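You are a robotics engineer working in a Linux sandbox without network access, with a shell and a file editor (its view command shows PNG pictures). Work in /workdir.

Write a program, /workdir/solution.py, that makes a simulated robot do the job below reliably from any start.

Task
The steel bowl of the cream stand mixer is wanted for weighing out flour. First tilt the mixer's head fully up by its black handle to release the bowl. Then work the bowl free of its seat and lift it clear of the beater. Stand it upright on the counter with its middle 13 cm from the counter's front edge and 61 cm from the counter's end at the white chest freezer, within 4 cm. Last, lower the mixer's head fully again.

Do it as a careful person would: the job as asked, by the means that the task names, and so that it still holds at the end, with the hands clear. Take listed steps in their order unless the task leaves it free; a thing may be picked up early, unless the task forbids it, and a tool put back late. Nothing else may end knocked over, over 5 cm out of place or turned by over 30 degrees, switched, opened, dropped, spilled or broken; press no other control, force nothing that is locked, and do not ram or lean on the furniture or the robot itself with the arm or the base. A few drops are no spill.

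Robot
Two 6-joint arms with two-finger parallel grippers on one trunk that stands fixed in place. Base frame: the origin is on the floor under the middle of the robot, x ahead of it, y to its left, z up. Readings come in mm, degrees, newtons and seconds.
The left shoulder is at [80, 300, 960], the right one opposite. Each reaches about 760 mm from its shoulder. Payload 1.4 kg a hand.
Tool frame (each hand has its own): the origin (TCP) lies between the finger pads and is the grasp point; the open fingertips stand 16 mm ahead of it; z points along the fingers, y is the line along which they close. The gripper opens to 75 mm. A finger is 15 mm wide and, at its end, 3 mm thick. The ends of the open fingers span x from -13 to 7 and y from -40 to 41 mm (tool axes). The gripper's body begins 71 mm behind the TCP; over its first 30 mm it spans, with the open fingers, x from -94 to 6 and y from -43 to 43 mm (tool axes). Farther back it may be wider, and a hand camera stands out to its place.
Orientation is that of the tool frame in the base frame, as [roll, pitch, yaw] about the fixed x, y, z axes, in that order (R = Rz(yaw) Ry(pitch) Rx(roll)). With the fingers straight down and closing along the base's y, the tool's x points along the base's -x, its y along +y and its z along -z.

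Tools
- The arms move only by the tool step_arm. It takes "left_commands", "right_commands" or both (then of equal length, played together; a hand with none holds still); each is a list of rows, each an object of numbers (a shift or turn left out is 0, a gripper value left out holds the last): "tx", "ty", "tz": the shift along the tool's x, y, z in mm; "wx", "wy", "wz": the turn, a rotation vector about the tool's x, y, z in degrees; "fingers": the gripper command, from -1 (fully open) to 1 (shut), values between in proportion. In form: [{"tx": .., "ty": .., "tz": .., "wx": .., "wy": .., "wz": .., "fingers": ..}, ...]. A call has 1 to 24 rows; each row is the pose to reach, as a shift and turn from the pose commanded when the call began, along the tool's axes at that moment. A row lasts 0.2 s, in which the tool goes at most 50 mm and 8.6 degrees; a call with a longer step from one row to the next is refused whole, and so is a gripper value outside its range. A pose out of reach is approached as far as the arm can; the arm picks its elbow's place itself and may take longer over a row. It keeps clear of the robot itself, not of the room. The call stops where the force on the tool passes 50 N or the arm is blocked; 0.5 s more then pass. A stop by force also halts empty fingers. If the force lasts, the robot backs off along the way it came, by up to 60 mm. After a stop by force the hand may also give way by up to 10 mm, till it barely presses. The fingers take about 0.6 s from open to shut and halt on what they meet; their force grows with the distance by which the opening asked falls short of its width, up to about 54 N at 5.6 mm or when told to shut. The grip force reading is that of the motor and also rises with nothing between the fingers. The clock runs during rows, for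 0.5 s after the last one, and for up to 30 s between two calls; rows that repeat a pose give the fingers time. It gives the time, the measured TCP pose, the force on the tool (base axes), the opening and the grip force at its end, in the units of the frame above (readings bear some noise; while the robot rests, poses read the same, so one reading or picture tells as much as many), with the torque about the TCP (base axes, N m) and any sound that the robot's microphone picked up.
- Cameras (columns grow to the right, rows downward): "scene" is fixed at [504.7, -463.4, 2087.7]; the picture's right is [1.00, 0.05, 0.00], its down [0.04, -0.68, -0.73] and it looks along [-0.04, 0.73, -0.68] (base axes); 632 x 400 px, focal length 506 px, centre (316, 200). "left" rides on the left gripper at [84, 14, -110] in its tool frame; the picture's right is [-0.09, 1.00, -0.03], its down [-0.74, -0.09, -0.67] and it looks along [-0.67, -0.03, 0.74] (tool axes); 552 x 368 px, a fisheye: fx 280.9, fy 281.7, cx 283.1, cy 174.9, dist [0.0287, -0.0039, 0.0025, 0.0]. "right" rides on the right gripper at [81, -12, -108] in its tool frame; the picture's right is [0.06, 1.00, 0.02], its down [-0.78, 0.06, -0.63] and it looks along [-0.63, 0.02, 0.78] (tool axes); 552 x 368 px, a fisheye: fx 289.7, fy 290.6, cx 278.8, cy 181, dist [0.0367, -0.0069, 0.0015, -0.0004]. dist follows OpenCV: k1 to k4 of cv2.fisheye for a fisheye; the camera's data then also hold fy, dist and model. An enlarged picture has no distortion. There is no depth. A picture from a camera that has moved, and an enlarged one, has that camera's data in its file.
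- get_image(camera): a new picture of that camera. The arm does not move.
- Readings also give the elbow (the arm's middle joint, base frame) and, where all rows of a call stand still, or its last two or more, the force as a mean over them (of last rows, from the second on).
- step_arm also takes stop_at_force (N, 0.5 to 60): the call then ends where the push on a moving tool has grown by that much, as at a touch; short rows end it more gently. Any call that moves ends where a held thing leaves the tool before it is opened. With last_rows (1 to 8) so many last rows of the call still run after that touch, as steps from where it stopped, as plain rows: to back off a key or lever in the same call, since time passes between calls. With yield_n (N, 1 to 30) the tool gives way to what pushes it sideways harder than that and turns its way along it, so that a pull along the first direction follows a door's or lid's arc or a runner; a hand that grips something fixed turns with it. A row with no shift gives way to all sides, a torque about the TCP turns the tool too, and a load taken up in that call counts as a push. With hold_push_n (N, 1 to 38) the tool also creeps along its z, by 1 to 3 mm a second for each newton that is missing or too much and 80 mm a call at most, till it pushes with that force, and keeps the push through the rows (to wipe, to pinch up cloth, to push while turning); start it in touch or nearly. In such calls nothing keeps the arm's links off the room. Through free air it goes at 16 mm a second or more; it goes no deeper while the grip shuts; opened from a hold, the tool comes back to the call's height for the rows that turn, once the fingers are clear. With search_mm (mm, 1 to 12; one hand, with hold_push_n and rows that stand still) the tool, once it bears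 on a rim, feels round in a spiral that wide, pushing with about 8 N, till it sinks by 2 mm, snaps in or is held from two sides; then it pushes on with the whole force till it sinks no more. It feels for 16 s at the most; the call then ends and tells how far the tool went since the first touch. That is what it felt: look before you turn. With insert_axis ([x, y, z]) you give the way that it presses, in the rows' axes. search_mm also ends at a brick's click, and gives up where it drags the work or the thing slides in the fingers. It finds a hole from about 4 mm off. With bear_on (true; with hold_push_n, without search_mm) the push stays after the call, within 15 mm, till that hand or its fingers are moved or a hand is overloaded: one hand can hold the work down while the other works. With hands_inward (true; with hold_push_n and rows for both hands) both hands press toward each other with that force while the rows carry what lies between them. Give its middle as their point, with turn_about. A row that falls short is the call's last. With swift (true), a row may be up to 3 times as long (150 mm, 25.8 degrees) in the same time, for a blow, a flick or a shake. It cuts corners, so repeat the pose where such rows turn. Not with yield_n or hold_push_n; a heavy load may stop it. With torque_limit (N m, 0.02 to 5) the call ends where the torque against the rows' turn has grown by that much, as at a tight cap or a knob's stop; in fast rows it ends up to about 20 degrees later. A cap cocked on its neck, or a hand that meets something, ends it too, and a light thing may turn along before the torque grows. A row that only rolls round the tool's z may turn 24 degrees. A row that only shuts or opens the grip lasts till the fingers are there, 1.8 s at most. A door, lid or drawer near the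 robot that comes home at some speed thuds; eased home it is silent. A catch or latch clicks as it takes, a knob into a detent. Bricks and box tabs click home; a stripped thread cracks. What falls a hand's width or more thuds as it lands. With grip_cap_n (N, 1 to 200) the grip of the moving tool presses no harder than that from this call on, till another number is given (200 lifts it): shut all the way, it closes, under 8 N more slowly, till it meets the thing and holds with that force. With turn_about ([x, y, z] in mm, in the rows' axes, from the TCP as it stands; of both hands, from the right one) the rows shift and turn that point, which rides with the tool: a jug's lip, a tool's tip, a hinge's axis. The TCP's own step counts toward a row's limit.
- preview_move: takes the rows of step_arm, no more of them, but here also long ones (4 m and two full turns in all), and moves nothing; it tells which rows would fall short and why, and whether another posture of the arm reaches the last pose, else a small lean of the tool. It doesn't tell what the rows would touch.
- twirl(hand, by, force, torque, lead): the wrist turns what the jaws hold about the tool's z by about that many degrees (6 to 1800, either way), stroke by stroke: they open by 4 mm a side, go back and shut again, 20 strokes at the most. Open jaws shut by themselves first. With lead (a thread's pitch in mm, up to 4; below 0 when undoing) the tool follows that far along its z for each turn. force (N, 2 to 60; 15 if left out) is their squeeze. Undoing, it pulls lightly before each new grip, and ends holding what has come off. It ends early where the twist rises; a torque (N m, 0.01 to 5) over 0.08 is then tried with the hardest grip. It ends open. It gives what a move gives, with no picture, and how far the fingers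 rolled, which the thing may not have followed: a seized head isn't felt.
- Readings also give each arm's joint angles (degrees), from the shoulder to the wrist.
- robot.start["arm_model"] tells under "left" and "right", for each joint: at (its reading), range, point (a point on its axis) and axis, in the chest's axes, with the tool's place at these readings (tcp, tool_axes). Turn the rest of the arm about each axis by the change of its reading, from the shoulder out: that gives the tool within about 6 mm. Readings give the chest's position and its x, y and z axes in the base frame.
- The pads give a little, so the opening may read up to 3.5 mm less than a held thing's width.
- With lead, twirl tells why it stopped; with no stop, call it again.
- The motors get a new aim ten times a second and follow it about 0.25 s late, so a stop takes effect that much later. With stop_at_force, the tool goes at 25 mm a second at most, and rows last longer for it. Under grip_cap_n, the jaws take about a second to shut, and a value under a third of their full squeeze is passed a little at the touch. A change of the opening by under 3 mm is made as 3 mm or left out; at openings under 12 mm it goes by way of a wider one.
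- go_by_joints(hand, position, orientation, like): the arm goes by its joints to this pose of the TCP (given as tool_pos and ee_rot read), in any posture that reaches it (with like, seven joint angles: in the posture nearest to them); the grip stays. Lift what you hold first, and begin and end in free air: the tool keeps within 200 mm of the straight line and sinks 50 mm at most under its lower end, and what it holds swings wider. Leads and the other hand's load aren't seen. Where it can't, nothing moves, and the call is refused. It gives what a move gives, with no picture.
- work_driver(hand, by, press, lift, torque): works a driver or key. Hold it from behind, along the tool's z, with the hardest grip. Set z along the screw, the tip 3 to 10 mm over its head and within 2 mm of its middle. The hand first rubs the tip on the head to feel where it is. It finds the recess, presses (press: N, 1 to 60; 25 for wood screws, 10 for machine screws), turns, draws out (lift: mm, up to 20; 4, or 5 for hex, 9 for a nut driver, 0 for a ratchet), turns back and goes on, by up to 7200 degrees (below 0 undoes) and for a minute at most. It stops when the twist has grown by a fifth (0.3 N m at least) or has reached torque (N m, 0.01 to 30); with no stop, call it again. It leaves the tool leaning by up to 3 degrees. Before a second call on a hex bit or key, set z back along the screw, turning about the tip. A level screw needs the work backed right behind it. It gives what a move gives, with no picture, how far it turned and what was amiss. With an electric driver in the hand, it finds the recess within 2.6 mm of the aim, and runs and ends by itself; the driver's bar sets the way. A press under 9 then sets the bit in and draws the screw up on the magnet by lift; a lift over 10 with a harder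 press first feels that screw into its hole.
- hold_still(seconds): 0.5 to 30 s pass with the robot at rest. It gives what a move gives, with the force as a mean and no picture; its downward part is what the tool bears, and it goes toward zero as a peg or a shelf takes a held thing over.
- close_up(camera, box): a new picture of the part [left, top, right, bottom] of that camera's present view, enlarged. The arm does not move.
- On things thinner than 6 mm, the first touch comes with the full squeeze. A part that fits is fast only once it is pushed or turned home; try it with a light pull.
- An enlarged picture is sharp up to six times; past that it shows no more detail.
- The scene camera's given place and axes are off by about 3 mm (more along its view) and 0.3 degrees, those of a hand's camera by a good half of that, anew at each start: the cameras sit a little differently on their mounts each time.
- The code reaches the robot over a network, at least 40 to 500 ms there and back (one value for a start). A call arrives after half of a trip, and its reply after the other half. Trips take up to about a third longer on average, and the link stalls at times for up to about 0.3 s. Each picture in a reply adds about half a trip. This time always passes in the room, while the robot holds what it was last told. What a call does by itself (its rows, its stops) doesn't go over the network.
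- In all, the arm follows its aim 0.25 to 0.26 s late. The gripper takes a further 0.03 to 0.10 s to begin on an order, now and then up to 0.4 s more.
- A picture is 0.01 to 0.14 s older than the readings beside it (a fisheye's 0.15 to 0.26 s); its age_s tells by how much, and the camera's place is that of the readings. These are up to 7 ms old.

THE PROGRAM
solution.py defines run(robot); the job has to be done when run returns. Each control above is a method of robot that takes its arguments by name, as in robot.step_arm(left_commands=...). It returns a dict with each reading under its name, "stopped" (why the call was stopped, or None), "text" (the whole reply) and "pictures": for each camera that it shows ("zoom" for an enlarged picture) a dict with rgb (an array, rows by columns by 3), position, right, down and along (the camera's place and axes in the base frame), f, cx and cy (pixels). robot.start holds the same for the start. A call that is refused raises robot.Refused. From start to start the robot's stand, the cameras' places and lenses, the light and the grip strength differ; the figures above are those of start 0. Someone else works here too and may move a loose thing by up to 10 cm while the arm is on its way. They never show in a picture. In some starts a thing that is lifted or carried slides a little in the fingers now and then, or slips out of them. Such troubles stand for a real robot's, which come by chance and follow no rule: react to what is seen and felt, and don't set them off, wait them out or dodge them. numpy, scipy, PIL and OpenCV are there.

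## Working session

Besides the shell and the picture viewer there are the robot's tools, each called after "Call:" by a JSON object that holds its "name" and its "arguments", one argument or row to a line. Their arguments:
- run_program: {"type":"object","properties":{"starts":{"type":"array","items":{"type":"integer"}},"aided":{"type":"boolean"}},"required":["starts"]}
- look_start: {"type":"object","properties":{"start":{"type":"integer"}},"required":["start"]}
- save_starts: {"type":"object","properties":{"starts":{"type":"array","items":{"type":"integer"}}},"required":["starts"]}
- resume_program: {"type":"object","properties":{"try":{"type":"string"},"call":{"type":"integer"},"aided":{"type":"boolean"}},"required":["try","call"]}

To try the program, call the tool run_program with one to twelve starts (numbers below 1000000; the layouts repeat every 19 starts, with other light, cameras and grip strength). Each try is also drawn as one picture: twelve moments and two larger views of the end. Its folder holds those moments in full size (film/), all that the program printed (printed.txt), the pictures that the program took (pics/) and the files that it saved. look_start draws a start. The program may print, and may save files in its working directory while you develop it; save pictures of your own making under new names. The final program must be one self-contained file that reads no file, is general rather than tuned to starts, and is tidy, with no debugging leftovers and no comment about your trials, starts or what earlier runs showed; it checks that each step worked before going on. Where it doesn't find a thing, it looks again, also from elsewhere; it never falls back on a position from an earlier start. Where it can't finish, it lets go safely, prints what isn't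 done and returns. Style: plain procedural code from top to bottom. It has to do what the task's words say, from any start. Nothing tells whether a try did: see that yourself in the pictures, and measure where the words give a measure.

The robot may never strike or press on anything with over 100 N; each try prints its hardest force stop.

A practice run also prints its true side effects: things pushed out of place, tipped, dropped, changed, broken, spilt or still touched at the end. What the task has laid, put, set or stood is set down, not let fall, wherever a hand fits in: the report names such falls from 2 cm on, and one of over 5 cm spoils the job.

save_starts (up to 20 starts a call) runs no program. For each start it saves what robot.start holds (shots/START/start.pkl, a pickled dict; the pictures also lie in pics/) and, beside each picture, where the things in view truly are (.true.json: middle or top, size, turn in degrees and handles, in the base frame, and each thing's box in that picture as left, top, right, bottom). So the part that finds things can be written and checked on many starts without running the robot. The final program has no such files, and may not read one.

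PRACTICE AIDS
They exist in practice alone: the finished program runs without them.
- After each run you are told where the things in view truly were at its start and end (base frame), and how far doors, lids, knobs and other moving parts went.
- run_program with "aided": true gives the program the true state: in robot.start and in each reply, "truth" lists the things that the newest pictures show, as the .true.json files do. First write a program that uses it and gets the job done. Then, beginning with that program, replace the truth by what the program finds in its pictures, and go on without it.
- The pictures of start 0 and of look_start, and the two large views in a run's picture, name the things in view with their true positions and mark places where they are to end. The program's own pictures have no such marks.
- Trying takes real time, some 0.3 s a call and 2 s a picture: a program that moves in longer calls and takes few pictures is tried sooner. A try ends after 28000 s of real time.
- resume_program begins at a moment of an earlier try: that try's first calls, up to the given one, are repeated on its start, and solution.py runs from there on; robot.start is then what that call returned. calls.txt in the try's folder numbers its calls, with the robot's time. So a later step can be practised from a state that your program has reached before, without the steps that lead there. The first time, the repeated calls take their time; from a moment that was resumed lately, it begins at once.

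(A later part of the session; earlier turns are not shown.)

Call:
{"name": "run_program", "arguments": {
  "starts": [26,3,5,6,8,9,11,12,15,16,17,21],
  "aided": true
}}

```text
start 26: the program ran to its end; ended at 221 s after 117 calls; force stops 0; side effects: none; picture: runs/012_start26/film.png
truly, at the start (base frame, mm): stand mixer head middle [659.0, 439.0, 1175.0], turned to -0.0 degrees (shut 0.0, open 50.0); mixer bowl middle [535.0, 425.0, 1005.0], turned -95.0 degrees; pantry counter top [419.0, -26.0, 889.0], turned -91.0 degrees; stand mixer beater middle [578.0, 441.0, 1020.0], turned to 0.0 degrees (shut 0.0, open 180.0); floor cloth middle [499.0, -529.0, 890.0], its own corners [[347.0, -367.0, 890.0], [339.0, -669.0, 890.0], [642.0, -684.0, 890.0], [651.0, -382.0, 892.0]], 100% lying open; blender speed dial middle [611.0, 220.0, 974.0], turned to 0.0 degrees (shut 0.0, open 120.0); sponge middle [599.0, 44.0, 905.0]; blender middle [704.0, 218.0, 964.0], turned -91.0 degrees; flour drawer middle [556.0, 473.0, 753.0], slid to 0.0 (shut 0.0, open 407.0); blender jug middle [703.0, 193.0, 1142.0], turned -91.0 degrees; stand mixer middle [648.0, 439.0, 1001.0], turned -91.0 degrees; grocery drawer middle [535.0, -560.0, 753.0], slid to 0.0 (shut 0.0, open 407.0)
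truly, at the end (base frame, mm): stand mixer head middle [659.0, 439.0, 1175.0], turned to -0.0 degrees (shut 0.0, open 50.0); mixer bowl middle [450.0, 134.0, 964.0], turned -96.0 degrees; pantry counter top [419.0, -26.0, 889.0], turned -91.0 degrees; floor cloth middle [499.0, -529.0, 890.0], its own corners [[347.0, -367.0, 890.0], [339.0, -669.0, 890.0], [642.0, -684.0, 890.0], [651.0, -382.0, 892.0]], 100% lying open; stand mixer beater middle [578.0, 441.0, 1020.0], turned to 0.0 degrees (shut 0.0, open 180.0); grocery drawer middle [535.0, -560.0, 753.0], slid to 0.0 (shut 0.0, open 407.0); flour drawer middle [556.0, 473.0, 753.0], slid to 0.0 (shut 0.0, open 407.0)
truly, parts that move: stand mixer head turns from 0 (shut) to 50 (open) degrees: -0 at the start, -0 to 50 on the way, -0 at the end; stand mixer beater turns from 0 (shut) to 180 (open) degrees: 0 at the start, 0 to 0 on the way, 0 at the end; blender speed dial turns from 0 (shut) to 120 (open) degrees: 0 at the start, 0 to 0 on the way, 0 at the end; flour drawer slides from 0 (shut) to 407 (open) mm: 0 at the start, 0 to 0 on the way, 0 at the end; grocery drawer slides from 0 (shut) to 407 (open) mm: 0 at the start, 0 to 0 on the way, 0 at the end; blender drive turns from 0 (shut) to 180 (open) degrees: -0 at the start, -0 to -0 on the way, -0 at the end; stand mixer speed dial turns from 0 (shut) to 120 (open) degrees: 0 at the start, 0 to 0 on the way, 0 at the end; first twine drawer slides from 0 (shut) to 407 (open) mm: 0 at the start, 0 to 0 on the way, 0 at the end

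start 3: the program ran to its end; ended at 243 s after 108 calls; force stops 0; side effects: none; picture: runs/012_start3/film.png
truly, at the start (base frame, mm): stand mixer head middle [683.0, -241.0, 1169.0], turned to -0.0 degrees (shut 0.0, open 50.0); mixer bowl middle [560.0, -259.0, 999.0], turned -97.0 degrees; pantry counter top [421.0, -695.0, 884.0], turned -94.0 degrees; flour drawer middle [581.0, -203.0, 747.0], slid to 0.0 (shut 0.0, open 407.0); stand mixer beater middle [602.0, -236.0, 1015.0], turned to 0.0 degrees (shut 0.0, open 180.0); blender speed dial middle [624.0, -458.0, 968.0], turned to 0.0 degrees (shut 0.0, open 120.0); chest freezer lid middle [692.0, 560.0, 825.0], turned to -0.0 degrees (shut 0.0, open 80.0); stand mixer middle [672.0, -241.0, 995.0], turned -94.0 degrees; blender middle [717.0, -464.0, 958.0], turned -94.0 degrees
truly, at the end (base frame, mm): stand mixer head middle [683.0, -241.0, 1169.0], turned to -0.0 degrees (shut 0.0, open 50.0); mixer bowl middle [475.0, -538.0, 959.0], turned -100.0 degrees; pantry counter top [421.0, -695.0, 884.0], turned -94.0 degrees; blender speed dial middle [624.0, -458.0, 968.0], turned to 0.0 degrees (shut 0.0, open 120.0)
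truly, parts that move: stand mixer head turns from 0 (shut) to 50 (open) degrees: -0 at the start, -0 to 50 on the way, -0 at the end; flour drawer slides from 0 (shut) to 407 (open) mm: 0 at the start, 0 to 0 on the way, 0 at the end; stand mixer beater turns from 0 (shut) to 180 (open) degrees: 0 at the start, 0 to 0.1 on the way, 0.1 at the end; blender speed dial turns from 0 (shut) to 120 (open) degrees: 0 at the start, 0 to 0 on the way, 0 at the end; chest freezer lid turns from 0 (shut) to 80 (open) degrees: -0 at the start, -0 to -0 on the way, -0 at the end; blender drive turns from 0 (shut) to 180 (open) degrees: -0 at the start, -0 to -0 on the way, -0 at the end; stand mixer speed dial turns from 0 (shut) to 120 (open) degrees: 0 at the start, 0 to 0 on the way, 0 at the end; first twine drawer slides from 0 (shut) to 407 (open) mm: 0 at the start, 0 to 0 on the way, 0 at the end

start 5: the program ran to its end; ended at 207 s after 105 calls; force stops 0; side effects: none; picture: runs/012_start5/film.png
truly, at the start (base frame, mm): stand mixer head middle [653.0, 156.0, 1163.0], turned to -0.0 degrees (shut 0.0, open 50.0); mixer bowl middle [544.0, 143.0, 993.0], turned -94.0 degrees; pantry counter top [418.0, -312.0, 878.0], turned -91.0 degrees; flour drawer middle [507.0, 189.0, 742.0], slid to 42.7 (shut 0.0, open 407.0); first twine drawer middle [540.0, -328.0, 717.0], slid to 0.0 (shut 0.0, open 407.0); stand mixer beater middle [573.0, 157.0, 1009.0], turned to 0.0 degrees (shut 0.0, open 180.0); blender speed dial middle [608.0, -64.0, 962.0], turned to 0.0 degrees (shut 0.0, open 120.0); beeswax candle middle [380.0, -275.0, 522.0], turned -91.0 degrees; beeswax candle middle [380.0, -175.0, 522.0], turned -91.0 degrees; beeswax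 candle middle [376.0, -377.0, 522.0], turned -91.0 degrees; sponge middle [677.0, -339.0, 894.0]; second twine drawer middle [480.0, -327.0, 535.0], slid to 59.7 (shut 0.0, open 407.0); stand mixer middle [643.0, 156.0, 990.0], turned -91.0 degrees; beeswax candle middle [375.0, -477.0, 522.0], turned -91.0 degrees; blender middle [700.0, -64.0, 953.0], turned -91.0 degrees
truly, at the end (base frame, mm): stand mixer head middle [653.0, 156.0, 1163.0], turned to -0.0 degrees (shut 0.0, open 50.0); mixer bowl middle [457.0, -148.0, 953.0], turned -124.0 degrees; pantry counter top [418.0, -312.0, 878.0], turned -91.0 degrees
truly, parts that move: stand mixer head turns from 0 (shut) to 50 (open) degrees: -0 at the start, -0 to 50 on the way, -0 at the end; flour drawer slides from 0 (shut) to 407 (open) mm: 42.7 at the start, 42.7 to 42.7 on the way, 42.7 at the end; first twine drawer slides from 0 (shut) to 407 (open) mm: 0 at the start, 0 to 0 on the way, 0 at the end; stand mixer beater turns from 0 (shut) to 180 (open) degrees: 0 at the start, 0 to 0 on the way, 0 at the end; blender speed dial turns from 0 (shut) to 120 (open) degrees: 0 at the start, 0 to 0 on the way, 0 at the end; second twine drawer slides from 0 (shut) to 407 (open) mm: 59.7 at the start, 59.7 to 59.7 on the way, 59.7 at the end; blender drive turns from 0 (shut) to 180 (open) degrees: -0 at the start, -0 to -0 on the way, -0 at the end; stand mixer speed dial turns from 0 (shut) to 120 (open) degrees: 0 at the start, 0 to 0 on the way, 0 at the end

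start 6: the program ran to its end; ended at 197 s after 112 calls; force stops 0; side effects: none; picture: runs/012_start6/film.png
truly, at the start (base frame, mm): stand mixer head middle [654.0, 121.0, 1164.0], turned to -0.0 degrees (shut 0.0, open 50.0); mixer bowl middle [546.0, 96.0, 994.0], turned -95.0 degrees; pantry counter top [398.0, -336.0, 879.0], turned -93.0 degrees; stand mixer beater middle [573.0, 125.0, 1010.0], turned to 0.0 degrees (shut 0.0, open 180.0); flour drawer middle [472.0, 162.0, 743.0], slid to 80.6 (shut 0.0, open 407.0); stand mixer middle [643.0, 121.0, 991.0], turned -93.0 degrees; sponge middle [586.0, -267.0, 895.0]; first twine drawer middle [519.0, -358.0, 718.0], slid to 0.0 (shut 0.0, open 407.0)
truly, at the end (base frame, mm): stand mixer head middle [654.0, 121.0, 1164.0], turned to -0.0 degrees (shut 0.0, open 50.0); mixer bowl middle [442.0, -174.0, 954.0], turned -130.0 degrees; sponge middle [586.0, -267.0, 895.0]; first twine drawer middle [519.0, -358.0, 718.0], slid to 0.0 (shut 0.0, open 407.0)
truly, parts that move: stand mixer head turns from 0 (shut) to 50 (open) degrees: -0 at the start, -0 to 50 on the way, -0 at the end; stand mixer beater turns from 0 (shut) to 180 (open) degrees: 0 at the start, 0 to 0.1 on the way, 0.1 at the end; flour drawer slides from 0 (shut) to 407 (open) mm: 80.6 at the start, 80.6 to 80.6 on the way, 80.6 at the end; first twine drawer slides from 0 (shut) to 407 (open) mm: 0 at the start, 0 to 0 on the way, 0 at the end; blender speed dial turns from 0 (shut) to 120 (open) degrees: 0 at the start, 0 to 0 on the way, 0 at the end; stand mixer speed dial turns from 0 (shut) to 120 (open) degrees: 0 at the start, 0 to 0 on the way, 0 at the end; blender drive turns from 0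 (shut) to 180 (open) degrees: -0 at the start, -0 to -0 on the way, -0 at the end

start 8: the program ran to its end; ended at 243 s after 112 calls; force stops 0; side effects: none; picture: runs/012_start8/film.png
truly, at the start (base frame, mm): stand mixer head middle [662.0, 137.0, 1163.0], turned to -0.0 degrees (shut 0.0, open 50.0); mixer bowl middle [559.0, 102.0, 993.0], turned -88.0 degrees; pantry counter top [489.0, -357.0, 877.0], turned -83.0 degrees; flour drawer middle [555.0, 156.0, 741.0], slid to 0.0 (shut 0.0, open 407.0); stand mixer beater middle [582.0, 127.0, 1009.0], turned to 0.0 degrees (shut 0.0, open 180.0); first twine drawer middle [612.0, -358.0, 717.0], slid to 0.0 (shut 0.0, open 407.0); sponge middle [670.0, -274.0, 894.0]; blender speed dial middle [645.0, -87.0, 962.0], turned to 0.0 degrees (shut 0.0, open 120.0); stand mixer middle [651.0, 136.0, 989.0], turned -83.0 degrees; lid middle [488.0, 61.0, 522.0], turned -71.0 degrees
truly, at the end (base frame, mm): stand mixer head middle [662.0, 137.0, 1163.0], turned to -0.0 degrees (shut 0.0, open 50.0); mixer bowl middle [495.0, -178.0, 952.0], turned -132.0 degrees; pantry counter top [489.0, -357.0, 877.0], turned -83.0 degrees
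truly, parts that move: stand mixer head turns from 0 (shut) to 50 (open) degrees: -0 at the start, -0 to 50 on the way, -0 at the end; flour drawer slides from 0 (shut) to 407 (open) mm: 0 at the start, 0 to 0 on the way, 0 at the end; stand mixer beater turns from 0 (shut) to 180 (open) degrees: 0 at the start, 0 to 0 on the way, 0 at the end; first twine drawer slides from 0 (shut) to 407 (open) mm: 0 at the start, 0 to 0 on the way, 0 at the end; blender speed dial turns from 0 (shut) to 120 (open) degrees: 0 at the start, 0 to 0 on the way, 0 at the end; stand mixer speed dial turns from 0 (shut) to 120 (open) degrees: 0 at the start, 0 to 0 on the way, 0 at the end; blender drive turns from 0 (shut) to 180 (open) degrees: -0 at the start, -0 to -0 on the way, -0 at the end

start 9: the program ran to its end; ended at 279 s after 132 calls; force stops 0; side effects: none; picture: runs/012_start9/film.png
truly, at the start (base frame, mm): stand mixer head middle [637.0, 102.0, 1156.0], turned to -0.0 degrees (shut 0.0, open 50.0); mixer bowl middle [534.0, 72.0, 986.0], turned -85.0 degrees; flour drawer middle [532.0, 129.0, 734.0], slid to 0.0 (shut 0.0, open 407.0); stand mixer beater middle [557.0, 98.0, 1001.0], turned to 0.0 degrees (shut 0.0, open 180.0); first twine drawer middle [548.0, -388.0, 710.0], slid to 0.0 (shut 0.0, open 407.0); sponge middle [644.0, -339.0, 886.0]; stand mixer middle [626.0, 101.0, 982.0], turned -88.0 degrees; blender speed dial middle [603.0, -120.0, 955.0], turned to 0.0 degrees (shut 0.0, open 120.0); blender middle [695.0, -116.0, 945.0], turned -88.0 degrees; second twine drawer middle [548.0, -388.0, 528.0], slid to 0.0 (shut 0.0, open 407.0)
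truly, at the end (base frame, mm): stand mixer head middle [637.0, 102.0, 1156.0], turned to -0.0 degrees (shut 0.0, open 50.0); mixer bowl middle [453.0, -211.0, 945.0], turned -130.0 degrees; pantry counter top [426.0, -377.0, 870.0], turned -88.0 degrees
truly, parts that move: stand mixer head turns from 0 (shut) to 50 (open) degrees: -0 at the start, -0 to 50 on the way, -0 at the end; flour drawer slides from 0 (shut) to 407 (open) mm: 0 at the start, 0 to 0 on the way, 0 at the end; stand mixer beater turns from 0 (shut) to 180 (open) degrees: 0 at the start, 0 to 0 on the way, 0 at the end; first twine drawer slides from 0 (shut) to 407 (open) mm: 0 at the start, 0 to 0 on the way, 0 at the end; blender speed dial turns from 0 (shut) to 120 (open) degrees: 0 at the start, 0 to 0 on the way, 0 at the end; second twine drawer slides from 0 (shut) to 407 (open) mm: 0 at the start, 0 to 0 on the way, 0 at the end; stand mixer speed dial turns from 0 (shut) to 120 (open) degrees: 0 at the start, 0 to 0 on the way, 0 at the end; blender drive turns from 0 (shut) to 180 (open) degrees: -0 at the start, -0 to -0 on the way, -0 at the end

start 11: the program ran to its end; ended at 198 s after 104 calls; force stops 0; side effects: none; picture: runs/012_start11/film.png
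truly, at the start (base frame, mm): stand mixer head middle [619.0, -511.0, 1175.0], turned to -0.0 degrees (shut 0.0, open 50.0); mixer bowl middle [504.0, -451.0, 1005.0], turned -134.0 degrees; flour drawer middle [563.0, -418.0, 753.0], slid to 0.0 (shut 0.0, open 407.0); stand mixer beater middle [559.0, -457.0, 1020.0], turned to 0.0 degrees (shut 0.0, open 180.0); blender speed dial middle [440.0, -646.0, 974.0], turned to 0.0 degrees (shut 0.0, open 120.0)
truly, at the end (base frame, mm): stand mixer head middle [619.0, -511.0, 1175.0], turned to -0.0 degrees (shut 0.0, open 50.0); mixer bowl middle [266.0, -609.0, 964.0], turned -150.0 degrees; stand mixer beater middle [559.0, -457.0, 1020.0], turned to 0.0 degrees (shut 0.0, open 180.0)
truly, parts that move: stand mixer head turns from 0 (shut) to 50 (open) degrees: -0 at the start, -0 to 50 on the way, -0 at the end; flour drawer slides from 0 (shut) to 407 (open) mm: 0 at the start, 0 to 0 on the way, 0 at the end; stand mixer beater turns from 0 (shut) to 180 (open) degrees: 0 at the start, 0 to 0 on the way, 0 at the end; blender speed dial turns from 0 (shut) to 120 (open) degrees: 0 at the start, 0 to 0 on the way, 0 at the end; stand mixer speed dial turns from 0 (shut) to 120 (open) degrees: 0 at the start, 0 to 0 on the way, 0 at the end; blender drive turns from 0 (shut) to 180 (open) degrees: -0 at the start, -0 to -0 on the way, -0 at the end; first twine drawer slides from 0 (shut) to 407 (open) mm: 0 at the start, 0 to 0 on the way, 0 at the end

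start 12: the program ran to its end; ended at 188 s after 103 calls; force stops 0; side effects: none; picture: runs/012_start12/film.png
truly, at the start (base frame, mm): stand mixer head middle [627.0, 180.0, 1163.0], turned to -0.0 degrees (shut 0.0, open 50.0); mixer bowl middle [520.0, 164.0, 992.0], turned -91.0 degrees; pantry counter top [387.0, -285.0, 877.0], turned -91.0 degrees; stand mixer beater middle [546.0, 181.0, 1008.0], turned to 0.0 degrees (shut 0.0, open 180.0); flour drawer middle [496.0, 214.0, 741.0], slid to 28.1 (shut 0.0, open 407.0); stand mixer middle [616.0, 180.0, 989.0], turned -91.0 degrees; sponge middle [574.0, -260.0, 893.0]; floor cloth middle [467.0, -788.0, 878.0], its own corners [[315.0, -626.0, 878.0], [306.0, -929.0, 878.0], [610.0, -943.0, 878.0], [618.0, -641.0, 880.0]], 100% lying open; blender speed dial middle [579.0, -39.0, 962.0], turned to 0.0 degrees (shut 0.0, open 120.0); first twine drawer middle [508.0, -303.0, 716.0], slid to 0.0 (shut 0.0, open 407.0)
truly, at the end (base frame, mm): stand mixer head middle [627.0, 180.0, 1163.0], turned to -0.0 degrees (shut 0.0, open 50.0); mixer bowl middle [428.0, -118.0, 952.0], turned -104.0 degrees; pantry counter top [387.0, -285.0, 877.0], turned -91.0 degrees; sponge middle [574.0, -260.0, 893.0]; stand mixer beater middle [546.0, 181.0, 1008.0], turned to 0.0 degrees (shut 0.0, open 180.0); floor cloth middle [467.0, -788.0, 878.0], its own corners [[315.0, -626.0, 878.0], [306.0, -929.0, 878.0], [610.0, -943.0, 878.0], [618.0, -641.0, 880.0]], 100% lying open; first twine drawer middle [508.0, -303.0, 716.0], slid to 0.0 (shut 0.0, open 407.0)
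truly, parts that move: stand mixer head turns from 0 (shut) to 50 (open) degrees: -0 at the start, -0 to 50 on the way, -0 at the end; stand mixer beater turns from 0 (shut) to 180 (open) degrees: 0 at the start, 0 to 0 on the way, 0 at the end; flour drawer slides from 0 (shut) to 407 (open) mm: 28.1 at the start, 28.1 to 28.1 on the way, 28.1 at the end; blender speed dial turns from 0 (shut) to 120 (open) degrees: 0 at the start, 0 to 0 on the way, 0 at the end; first twine drawer slides from 0 (shut) to 407 (open) mm: 0 at the start, 0 to 0 on the way, 0 at the end; stand mixer speed dial turns from 0 (shut) to 120 (open) degrees: 0 at the start, 0 to 0 on the way, 0 at the end; blender drive turns from 0 (shut) to 180 (open) degrees: -0 at the start, -0 to -0 on the way, -0 at the end; dill seed drawer slides from 0 (shut) to 139 (open) mm: 27.2 at the start, 27.2 to 27.2 on the way, 27.2 at the end

start 15: the program ran to its end; ended at 206 s after 105 calls; force stops 0; side effects: none; picture: runs/012_start15/film.png
truly, at the start (base frame, mm): stand mixer head middle [550.0, 657.0, 1173.0], turned to -0.0 degrees (shut 0.0, open 50.0); mixer bowl middle [482.0, 552.0, 1002.0], turned -45.0 degrees; pantry counter top [712.0, 159.0, 887.0], turned -46.0 degrees; flour drawer middle [398.0, 553.0, 751.0], slid to 77.9 (shut 0.0, open 407.0); stand mixer beater middle [492.0, 601.0, 1018.0], turned to 0.0 degrees (shut 0.0, open 180.0); blender speed dial middle [672.0, 469.0, 972.0], turned to 0.0 degrees (shut 0.0, open 120.0)
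truly, at the end (base frame, mm): stand mixer head middle [550.0, 657.0, 1173.0], turned to -0.0 degrees (shut 0.0, open 50.0); mixer bowl middle [632.0, 300.0, 962.0], turned -56.0 degrees; pantry counter top [712.0, 159.0, 887.0], turned -46.0 degrees; stand mixer beater middle [492.0, 601.0, 1018.0], turned to 0.0 degrees (shut 0.0, open 180.0); flour drawer middle [398.0, 553.0, 751.0], slid to 77.9 (shut 0.0, open 407.0)
truly, parts that move: stand mixer head turns from 0 (shut) to 50 (open) degrees: -0 at the start, -0 to 50 on the way, -0 at the end; flour drawer slides from 0 (shut) to 407 (open) mm: 77.9 at the start, 77.9 to 77.9 on the way, 77.9 at the end; stand mixer beater turns from 0 (shut) to 180 (open) degrees: 0 at the start, 0 to 0 on the way, 0 at the end; blender speed dial turns from 0 (shut) to 120 (open) degrees: 0 at the start, 0 to 0 on the way, 0 at the end; stand mixer speed dial turns from 0 (shut) to 120 (open) degrees: 0 at the start, 0 to 0 on the way, 0 at the end; blender drive turns from 0 (shut) to 180 (open) degrees: -0 at the start, -0 to -0 on the way, -0 at the end; first twine drawer slides from 0 (shut) to 407 (open) mm: 0 at the start, 0 to 0 on the way, 0 at the end; dill seed drawer slides from 0 (shut) to 139 (open) mm: 0 at the start, 0 to 0 on the way, 0 at the end

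start 16: the program ran to its end; ended at 204 s after 104 calls; force stops 0; side effects: none; picture: runs/012_start16/film.png
truly, at the start (base frame, mm): stand mixer head middle [606.0, -544.0, 1175.0], turned to -0.0 degrees (shut 0.0, open 50.0); mixer bowl middle [508.0, -492.0, 1005.0], turned -131.0 degrees; flour drawer middle [550.0, -451.0, 753.0], slid to 0.0 (shut 0.0, open 407.0); stand mixer beater middle [546.0, -490.0, 1020.0], turned to 0.0 degrees (shut 0.0, open 180.0); blender speed dial middle [426.0, -677.0, 974.0], turned to 0.0 degrees (shut 0.0, open 120.0); stand mixer middle [598.0, -537.0, 1001.0], turned -132.0 degrees
truly, at the end (base frame, mm): stand mixer head middle [606.0, -544.0, 1175.0], turned to -0.0 degrees (shut 0.0, open 50.0); mixer bowl middle [256.0, -639.0, 964.0], turned -130.0 degrees; stand mixer beater middle [546.0, -490.0, 1020.0], turned to 0.0 degrees (shut 0.0, open 180.0)
truly, parts that move: stand mixer head turns from 0 (shut) to 50 (open) degrees: -0 at the start, -0 to 50 on the way, -0 at the end; flour drawer slides from 0 (shut) to 407 (open) mm: 0 at the start, 0 to 0 on the way, 0 at the end; stand mixer beater turns from 0 (shut) to 180 (open) degrees: 0 at the start, 0 to 0 on the way, 0 at the end; blender speed dial turns from 0 (shut) to 120 (open) degrees: 0 at the start, 0 to 0 on the way, 0 at the end; stand mixer speed dial turns from 0 (shut) to 120 (open) degrees: 0 at the start, 0 to 0 on the way, 0 at the end; blender drive turns from 0 (shut) to 180 (open) degrees: -0 at the start, -0 to -0 on the way, -0 at the end; first twine drawer slides from 0 (shut) to 407 (open) mm: 0 at the start, 0 to 0 on the way, 0 at the end; dill seed drawer slides from 0 (shut) to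 139 (open) mm: 27.5 at the start, 27.5 to 27.5 on the way, 27.5 at the end

start 17: the program ran to its end; ended at 191 s after 102 calls; force stops 0; side effects: none; picture: runs/012_start17/film.png
truly, at the start (base frame, mm): stand mixer head middle [624.0, 493.0, 1169.0], turned to -0.0 degrees (shut 0.0, open 50.0); mixer bowl middle [553.0, 393.0, 999.0], turned -46.0 degrees; pantry counter top [790.0, -4.0, 884.0], turned -45.0 degrees; flour drawer middle [500.0, 415.0, 748.0], slid to 39.8 (shut 0.0, open 407.0); stand mixer beater middle [567.0, 436.0, 1015.0], turned to 0.0 degrees (shut 0.0, open 180.0); stand mixer middle [616.0, 485.0, 996.0], turned -45.0 degrees
truly, at the end (base frame, mm): stand mixer head middle [624.0, 493.0, 1169.0], turned to -0.0 degrees (shut 0.0, open 50.0); mixer bowl middle [695.0, 136.0, 959.0], turned -54.0 degrees; pantry counter top [790.0, -4.0, 884.0], turned -45.0 degrees; stand mixer beater middle [567.0, 436.0, 1015.0], turned to 0.0 degrees (shut 0.0, open 180.0); flour drawer middle [500.0, 415.0, 748.0], slid to 39.8 (shut 0.0, open 407.0); stand mixer middle [616.0, 485.0, 996.0], turned -45.0 degrees
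truly, parts that move: stand mixer head turns from 0 (shut) to 50 (open) degrees: -0 at the start, -0 to 50 on the way, -0 at the end; flour drawer slides from 0 (shut) to 407 (open) mm: 39.8 at the start, 39.8 to 39.8 on the way, 39.8 at the end; stand mixer beater turns from 0 (shut) to 180 (open) degrees: 0 at the start, 0 to 0 on the way, 0 at the end; blender speed dial turns from 0 (shut) to 120 (open) degrees: 0 at the start, 0 to 0 on the way, 0 at the end; blender drive turns from 0 (shut) to 180 (open) degrees: -0 at the start, -0 to -0 on the way, -0 at the end; stand mixer speed dial turns from 0 (shut) to 120 (open) degrees: 0 at the start, 0 to 0 on the way, 0 at the end; first twine drawer slides from 0 (shut) to 407 (open) mm: 0 at the start, 0 to 0 on the way, 0 at the end

start 21: the program ran to its end; ended at 167 s after 89 calls; force stops 0; side effects: mixer bowl tipped; picture: runs/012_start21/film.png
truly, at the start (base frame, mm): stand mixer head middle [669.0, 386.0, 1161.0], turned to -0.0 degrees (shut 0.0, open 50.0); mixer bowl middle [603.0, 296.0, 991.0], turned -53.0 degrees; pantry counter top [781.0, -125.0, 875.0], turned -52.0 degrees; flour drawer middle [568.0, 347.0, 739.0], slid to 0.0 (shut 0.0, open 407.0); stand mixer beater middle [606.0, 336.0, 1007.0], turned to 0.0 degrees (shut 0.0, open 180.0); stand mixer middle [661.0, 380.0, 987.0], turned -52.0 degrees
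truly, at the end (base frame, mm): stand mixer head middle [736.0, 440.0, 1237.0], turned to 50.0 degrees (shut 0.0, open 50.0); mixer bowl middle [632.0, 95.0, 947.0], turned -126.0 degrees; pantry counter top [781.0, -125.0, 875.0], turned -52.0 degrees; stand mixer beater middle [603.0, 334.0, 1200.0], turned to 0.0 degrees (shut 0.0, open 180.0); blender speed dial middle [772.0, 187.0, 960.0], turned to 0.0 degrees (shut 0.0, open 120.0); blender jug middle [860.0, 225.0, 1128.0], turned -52.0 degrees; blender lid middle [844.0, 245.0, 1238.0], turned -52.0 degrees; stand mixer middle [661.0, 380.0, 987.0], turned -52.0 degrees; blender middle [845.0, 245.0, 950.0], turned -52.0 degrees; stand mixer speed dial middle [820.0, 413.0, 1182.0], turned to 0.0 degrees (shut 0.0, open 120.0); flour drawer middle [568.0, 347.0, 739.0], slid to 0.0 (shut 0.0, open 407.0)
truly, parts that move: stand mixer head turns from 0 (shut) to 50 (open) degrees: -0 at the start, -0 to 50 on the way, 50 at the end; flour drawer slides from 0 (shut) to 407 (open) mm: 0 at the start, 0 to 0 on the way, 0 at the end; stand mixer beater turns from 0 (shut) to 180 (open) degrees: 0 at the start, 0 to 0 on the way, 0 at the end; blender speed dial turns from 0 (shut) to 120 (open) degrees: 0 at the start, 0 to 0 on the way, 0 at the end; stand mixer speed dial turns from 0 (shut) to 120 (open) degrees: 0 at the start, 0 to 0 on the way, 0 at the end
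Traceback (most recent call last):
  File "solution.py", line 1223, in run
    _run(Proxy(robot))
    ~~~~^^^^^^^^^^^^^^
  File "solution.py", line 1175, in run
    move_bowl(job)
    ~~~~~~~~~^^^^^
  File "solution.py", line 1154, in move_bowl
    raise RuntimeError("the bowl does not stand at its place")
RuntimeError: the bowl does not stand at its place
```

```bash
cd /workdir && python dev/rs.py 012; cat runs/012_start21/notes.txt | cut -c1-220; ls runs/012_start21 runs/012_start21/film | head -80
```

```text
3 true miss 11/10 mixmove 1 btilt 3 goal [[300.0, -183.0]] q 2.34 finds 1 plans 2/1 shut 10.9 3.6 10.9 push 23.6 bq 1.17 miss 8.2 []
5 true miss 7/13 mixmove 0 btilt 1 goal [[297.0, -183.0]] q 2.38 finds 1 plans 2/1 shut 10.9 3.1 10.9 push 15.8 bq 1.18 miss 5.9 []
6 true miss 7/11 mixmove 0 btilt 10 goal [[297.0, -188.0]] q 2.26 finds 1 plans 2/1 shut 10.8 4.5 11.4 push 18.2 bq 0.92 miss 6.9 []
8 true miss 15/20 mixmove 1 btilt 3 goal [[288.0, -187.0]] q 1.88 finds 1 plans 2/1 shut 10.7 5.5 10.7 push 18.9 bq 1.12 miss 3.4 []
9 true miss 7/12 mixmove 1 btilt 4 goal [[296.0, -183.0]] q 2.4 finds 1 plans 2/2 shut 11.0 5.1 3.1 10.8 push 16.2 bq 0.99 miss 27.2 3.3 []
11 true miss 11/9 mixmove 0 btilt 1 goal [[296.0, -186.0]] q 2.08 finds 1 plans 2/1 shut 10.9 3.1 10.9 push 13.5 bq 1.11 miss 1.26 []
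12 true miss 3/17 mixmove 0 btilt 2 goal [[293.0, -181.0]] q 2.61 finds 1 plans 3/1 shut 10.9 4.1 10.8 push 15.5 bq 1.19 miss 5.5 []
15 true miss 14/6 mixmove 0 btilt 2 goal [[298.0, -184.0]] q 2.18 finds 1 plans 2/1 shut 10.8 4.9 10.8 push 14.8 bq 1.01 miss 9.1 []
16 true miss 8/15 mixmove 0 btilt 2 goal [[296.0, -188.0]] q 1.97 finds 1 plans 2/1 shut 10.7 3.5 10.7 push 15.9 bq 1.19 miss 1.28 []
17 true miss 11/18 mixmove 0 btilt 1 goal [[296.0, -190.0]] q 2.23 finds 1 plans 2/1 shut 10.7 4.6 10.7 push 14.9 bq 1.16 miss 4.6 []
21 true miss 95/98 mixmove 2 btilt 44 goal [[294.0, -188.0]] q 2.06 finds 1 plans 1/6 shut 10.5 8.6 push 17.7 bq 0.32 miss inf inf inf inf inf inf ['stopped in row 9 (left hand): the held thing left the tool; the comman']
26 true miss 15/15 mixmove 0 btilt 4 goal [[297.0, -191.0]] q 2.57 finds 1 plans 2/1 shut 10.8 4.4 10.8 push 14.0 bq 1.04 miss 3.6 []
4 find 2.22 0.63 || head -0.0 bowl [603, 296, 991] 0
4 front 499 [-314 -0.80] || head -0.0 bowl [603, 296, 991] 0
4 end 116 -313 || head -0.0 bowl [603, 296, 991] 0
4 goal [702 36.3 872] [294 -188 -0.00] || head -0.0 bowl [603, 296, 991] 0
4 plan left 0.00 -10.0 [0.00 -14.0] || head -0.0 bowl [603, 296, 991] 0
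9 above 2.31 0.28 0.59 || head -0.0 bowl [603, 296, 991] 0
10 hand [2.74 2.75 6.9 -1.04 0.05 -0.85 -0.40 1.45 -2.16 1.17] [0.57 0.40 0.91 0.04 0.98 0.99 1.00] || head -0.0 bowl [603, 296, 991] 0
13 hand [3.2 1.20 7.1 -0.87 -0.03 -0.99 -0.12 1.16 -2.27 0.76] [0.61 0.32 0.88 0.00 1.00 1.02 0.92] || head -0.0 bowl [603, 296, 991] 0
15 shut 10.5 || head 0.0 bowl [603, 296, 991] 0
16 swing 0.08 2.70 0.00 1.78 -3.4 || head 0.0 bowl [603, 296, 991] 0
17 swing 0.26 5.4 0.00 1.79 -5.0 || head 0.0 bowl [603, 296, 991] 0
18 swing 0.60 8.1 0.00 1.78 -7.3 || head 0.2 bowl [603, 296, 991] 0
19 swing 1.16 10.8 0.00 1.78 -12.6 || head 0.5 bowl [603, 296, 991] 0
20 swing 2.00 11.5 0.00 1.77 -13.3 || head 1.2 bowl [603, 296, 991] 0
21 swing 3.9 11.5 0.00 1.76 -10.5 || head 3.0 bowl [603, 296, 991] 0
22 swing 8.0 11.3 0.00 1.72 -10.2 || head 7.2 bowl [603, 296, 991] 0
23 swing 14.0 11.3 0.00 1.64 -11.3 || head 13.4 bowl [603, 296, 991] 0
24 swing 19.9 11.4 0.00 1.49 -11.9 || head 19.3 bowl [603, 296, 991] 0
25 swing 25.9 11.4 0.00 1.30 -12.3 || head 25.5 bowl [603, 296, 991] 0
26 swing 31.7 11.5 0.00 1.08 -12.5 || head 31.5 bowl [603, 296, 991] 0
27 swing 37.6 11.6 0.00 0.86 -12.0 || head 37.6 bowl [603, 296, 991] 0
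28 swing 43.6 11.6 0.00 0.65 -17.2 || head 43.9 bowl [603, 296, 991] 0
29 swing 47.1 11.1 0.00 0.49 -2.60 || head 47.6 bowl [603, 296, 991] 0
30 swing 48.6 10.8 0.00 0.41 -9.8 || head 49.3 bowl [603, 296, 991] 0
31 swing 49.4 11.8 0.96 0.38 -19.1 || head 50.0 bowl [603, 296, 991] 0
32 swing 49.8 13.8 2.95 0.38 -11.3 || head 50.0 bowl [603, 296, 992] 0
33 swing 50.3 15.6 4.7 0.38 -18.8 || head 50.0 bowl [604, 296, 993] 0
34 swing 50.6 17.7 6.8 0.38 -24.6 || head 50.0 bowl [604, 296, 994] 1
38 above 2.06 6.7 50.3 || head 50.0 bowl [603, 296, 991] 0
39 bowl 1.23 [-0.59 0.40 -1.74 -0.32 -0.23] || head 50.0 bowl [603, 296, 991] 0
39 ear -3.0 || head 50.0 bowl [603, 296, 991] 0
39 carry left [25.0 -30.0 1.00 -60.0 16.0] || head 50.0 bowl [603, 296, 991] 0
42 hand [2.86 -4.7 6.3 -0.38 -0.26 -0.25 -0.07 2.48 -3.8 -0.33] [0.91 0.20 0.00 0.64 0.00 0.84 0.40] || head 50.0 bowl [603, 296, 991] 0
49 shut 8.6 || head 50.0 bowl [604, 292, 991] 1
52 bear [0.04 0.78 -0.14 0.22 0.36 -0.09] [-0.15 -0.41 -0.88 -0.12 -0.36 0.20] 8.6 None || head 50.0 bowl [601, 292, 1005] 1
54 hold 1.18 [-3.2 -2.43 -5.2 0.05 -0.23] 0.08 [-0.09 -2.12 1.79] || head 50.0 bowl [601, 292, 1005] 1
54 held 1.18 [601 299 998] || head 50.0 bowl [601, 292, 1005] 1
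55 !! stopped in row 9 (left hand): the held thing left the tool; the commanded pose is now the measured one [] || head 50.0 bowl [627, 113, 951] 32
55 bear [17.2 71.7 56.1 -1.51 -8.5 13.4] [-0.15 -0.41 -0.88 -0.12 -0.36 0.20] 0.00 stopped in row 9 (left hand): the held thing left the tool; the commanded pose is now the measured one || head 50.0 bowl [627, 113, 951] 
58 bowl 0.32 [32.4 19.5 0.01 -0.22 -0.11] || head 50.0 bowl [633, 96, 947] 43
62 sought 1.08 [191 -199 7.3] || head 50.0 bowl [633, 96, 947] 43
62 ear 111 || head 50.0 bowl [633, 96, 947] 43
62 miss inf || head 50.0 bowl [633, 96, 947] 43
62 carry left [25.0 40.0 -1.00 110 16.0] || head 50.0 bowl [633, 96, 947] 43
66 hand [2.31 4.4 2.26 0.37 -0.84 -0.73 0.11 -0.52 0.01 -0.31] [0.95 0.62 0.29 0.29 0.98 0.17 0.34] || head 50.0 bowl [633, 96, 947] 43
69 bowl 1.01 [-0.04 -0.34 -0.18 -0.08 0.08] || head 50.0 bowl [633, 96, 947] 43
69 ear 0.00 || head 50.0 bowl [633, 96, 947] 43
69 miss inf || head 50.0 bowl [633, 96, 947] 43
69 carry left [25.0 40.0 -1.00 110 16.0] || head 50.0 bowl [633, 96, 947] 43
71 hand [8.0 -2.72 13.9 -2.09 -0.52 0.88 -0.19 -0.24 -1.46 0.63] [0.85 0.65 0.00 0.55 1.00 0.44 0.33] || head 50.0 bowl [633, 96, 947] 43
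74 bowl 0.96 [-0.34 0.13 -0.03 -0.07 0.05] || head 50.0 bowl [633, 96, 947] 43
74 ear 0.00 || head 50.0 bowl [633, 96, 947] 43
74 miss inf || head 50.0 bowl [633, 96, 947] 43
74 carry left [25.0 40.0 -1.00 110 16.0] || head 50.0 bowl [633, 96, 947] 43
76 hand [7.1 -2.63 13.1 -1.95 -0.51 0.70 -0.17 -0.80 -1.58 0.66] [0.87 0.68 0.00 0.50 1.00 0.39 0.31] || head 50.0 bowl [633, 96, 947] 43
79 bowl 0.99 [-0.18 -0.24 -0.14 -0.05 0.08] || head 50.0 bowl [632, 95, 947] 43
79 ear 0.00 || head 50.0 bowl [632, 95, 947] 43
79 miss inf || head 50.0 bowl [632, 95, 947] 43
79 carry left [25.0 40.0 -1.00 110 16.0] || head 50.0 bowl [632, 95, 947] 43
81 hand [6.9 0.01 6.9 -0.99 -0.99 0.46 0.13 -0.27 -1.35 -0.18] [0.84 0.65 0.00 0.46 1.00 0.33 0.43] || head 50.0 bowl [632, 95, 947] 43
84 bowl 1.03 [-0.35 -0.31 -0.17 -0.05 0.06] || head 50.0 bowl [632, 95, 947] 43
84 ear 0.00 || head 50.0 bowl [632, 95, 947] 43
84 miss inf || head 50.0 bowl [632, 95, 947] 43
84 carry left [25.0 40.0 -1.00 110 16.0] || head 50.0 bowl [632, 95, 947] 43
86 hand [-2.29 6.9 3.2 0.33 0.19 -0.90 0.13 -1.80 -0.01 -0.72] [0.91 0.65 0.42 0.35 0.82 0.16 0.48] || head 50.0 bowl [632, 95, 947] 43
89 bowl 0.99 [-0.20 -0.36 -0.10 -0.02 0.06] || head 50.0 bowl [632, 95, 947] 43
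89 ear 0.00 || head 50.0 bowl [632, 95, 947] 43
89 miss inf || head 50.0 bowl [632, 95, 947] 43
runs/012_start21:
calls.txt
film
film.png
log.pkl
n010_hand.jpg
n013_hand.jpg
n039_bowl.jpg
n042_hand.jpg
n054_hold.jpg
n058_bowl.jpg
n062_sought.jpg
n066_hand.jpg
n069_bowl.jpg
n071_hand.jpg
n074_bowl.jpg
n076_hand.jpg
n079_bowl.jpg
n081_hand.jpg
n084_bowl.jpg
n086_hand.jpg
n089_bowl.jpg
notes.txt
pics
printed.txt
solution.py

runs/012_start21/film:
00_0s.png
01_12s.png
02_23s.png
03_42s.png
04_55s.png
05_68s.png
06_82s.png
07_97s.png
08_112s.png
09_140s.png
10_156s.png
11_167s.png
```

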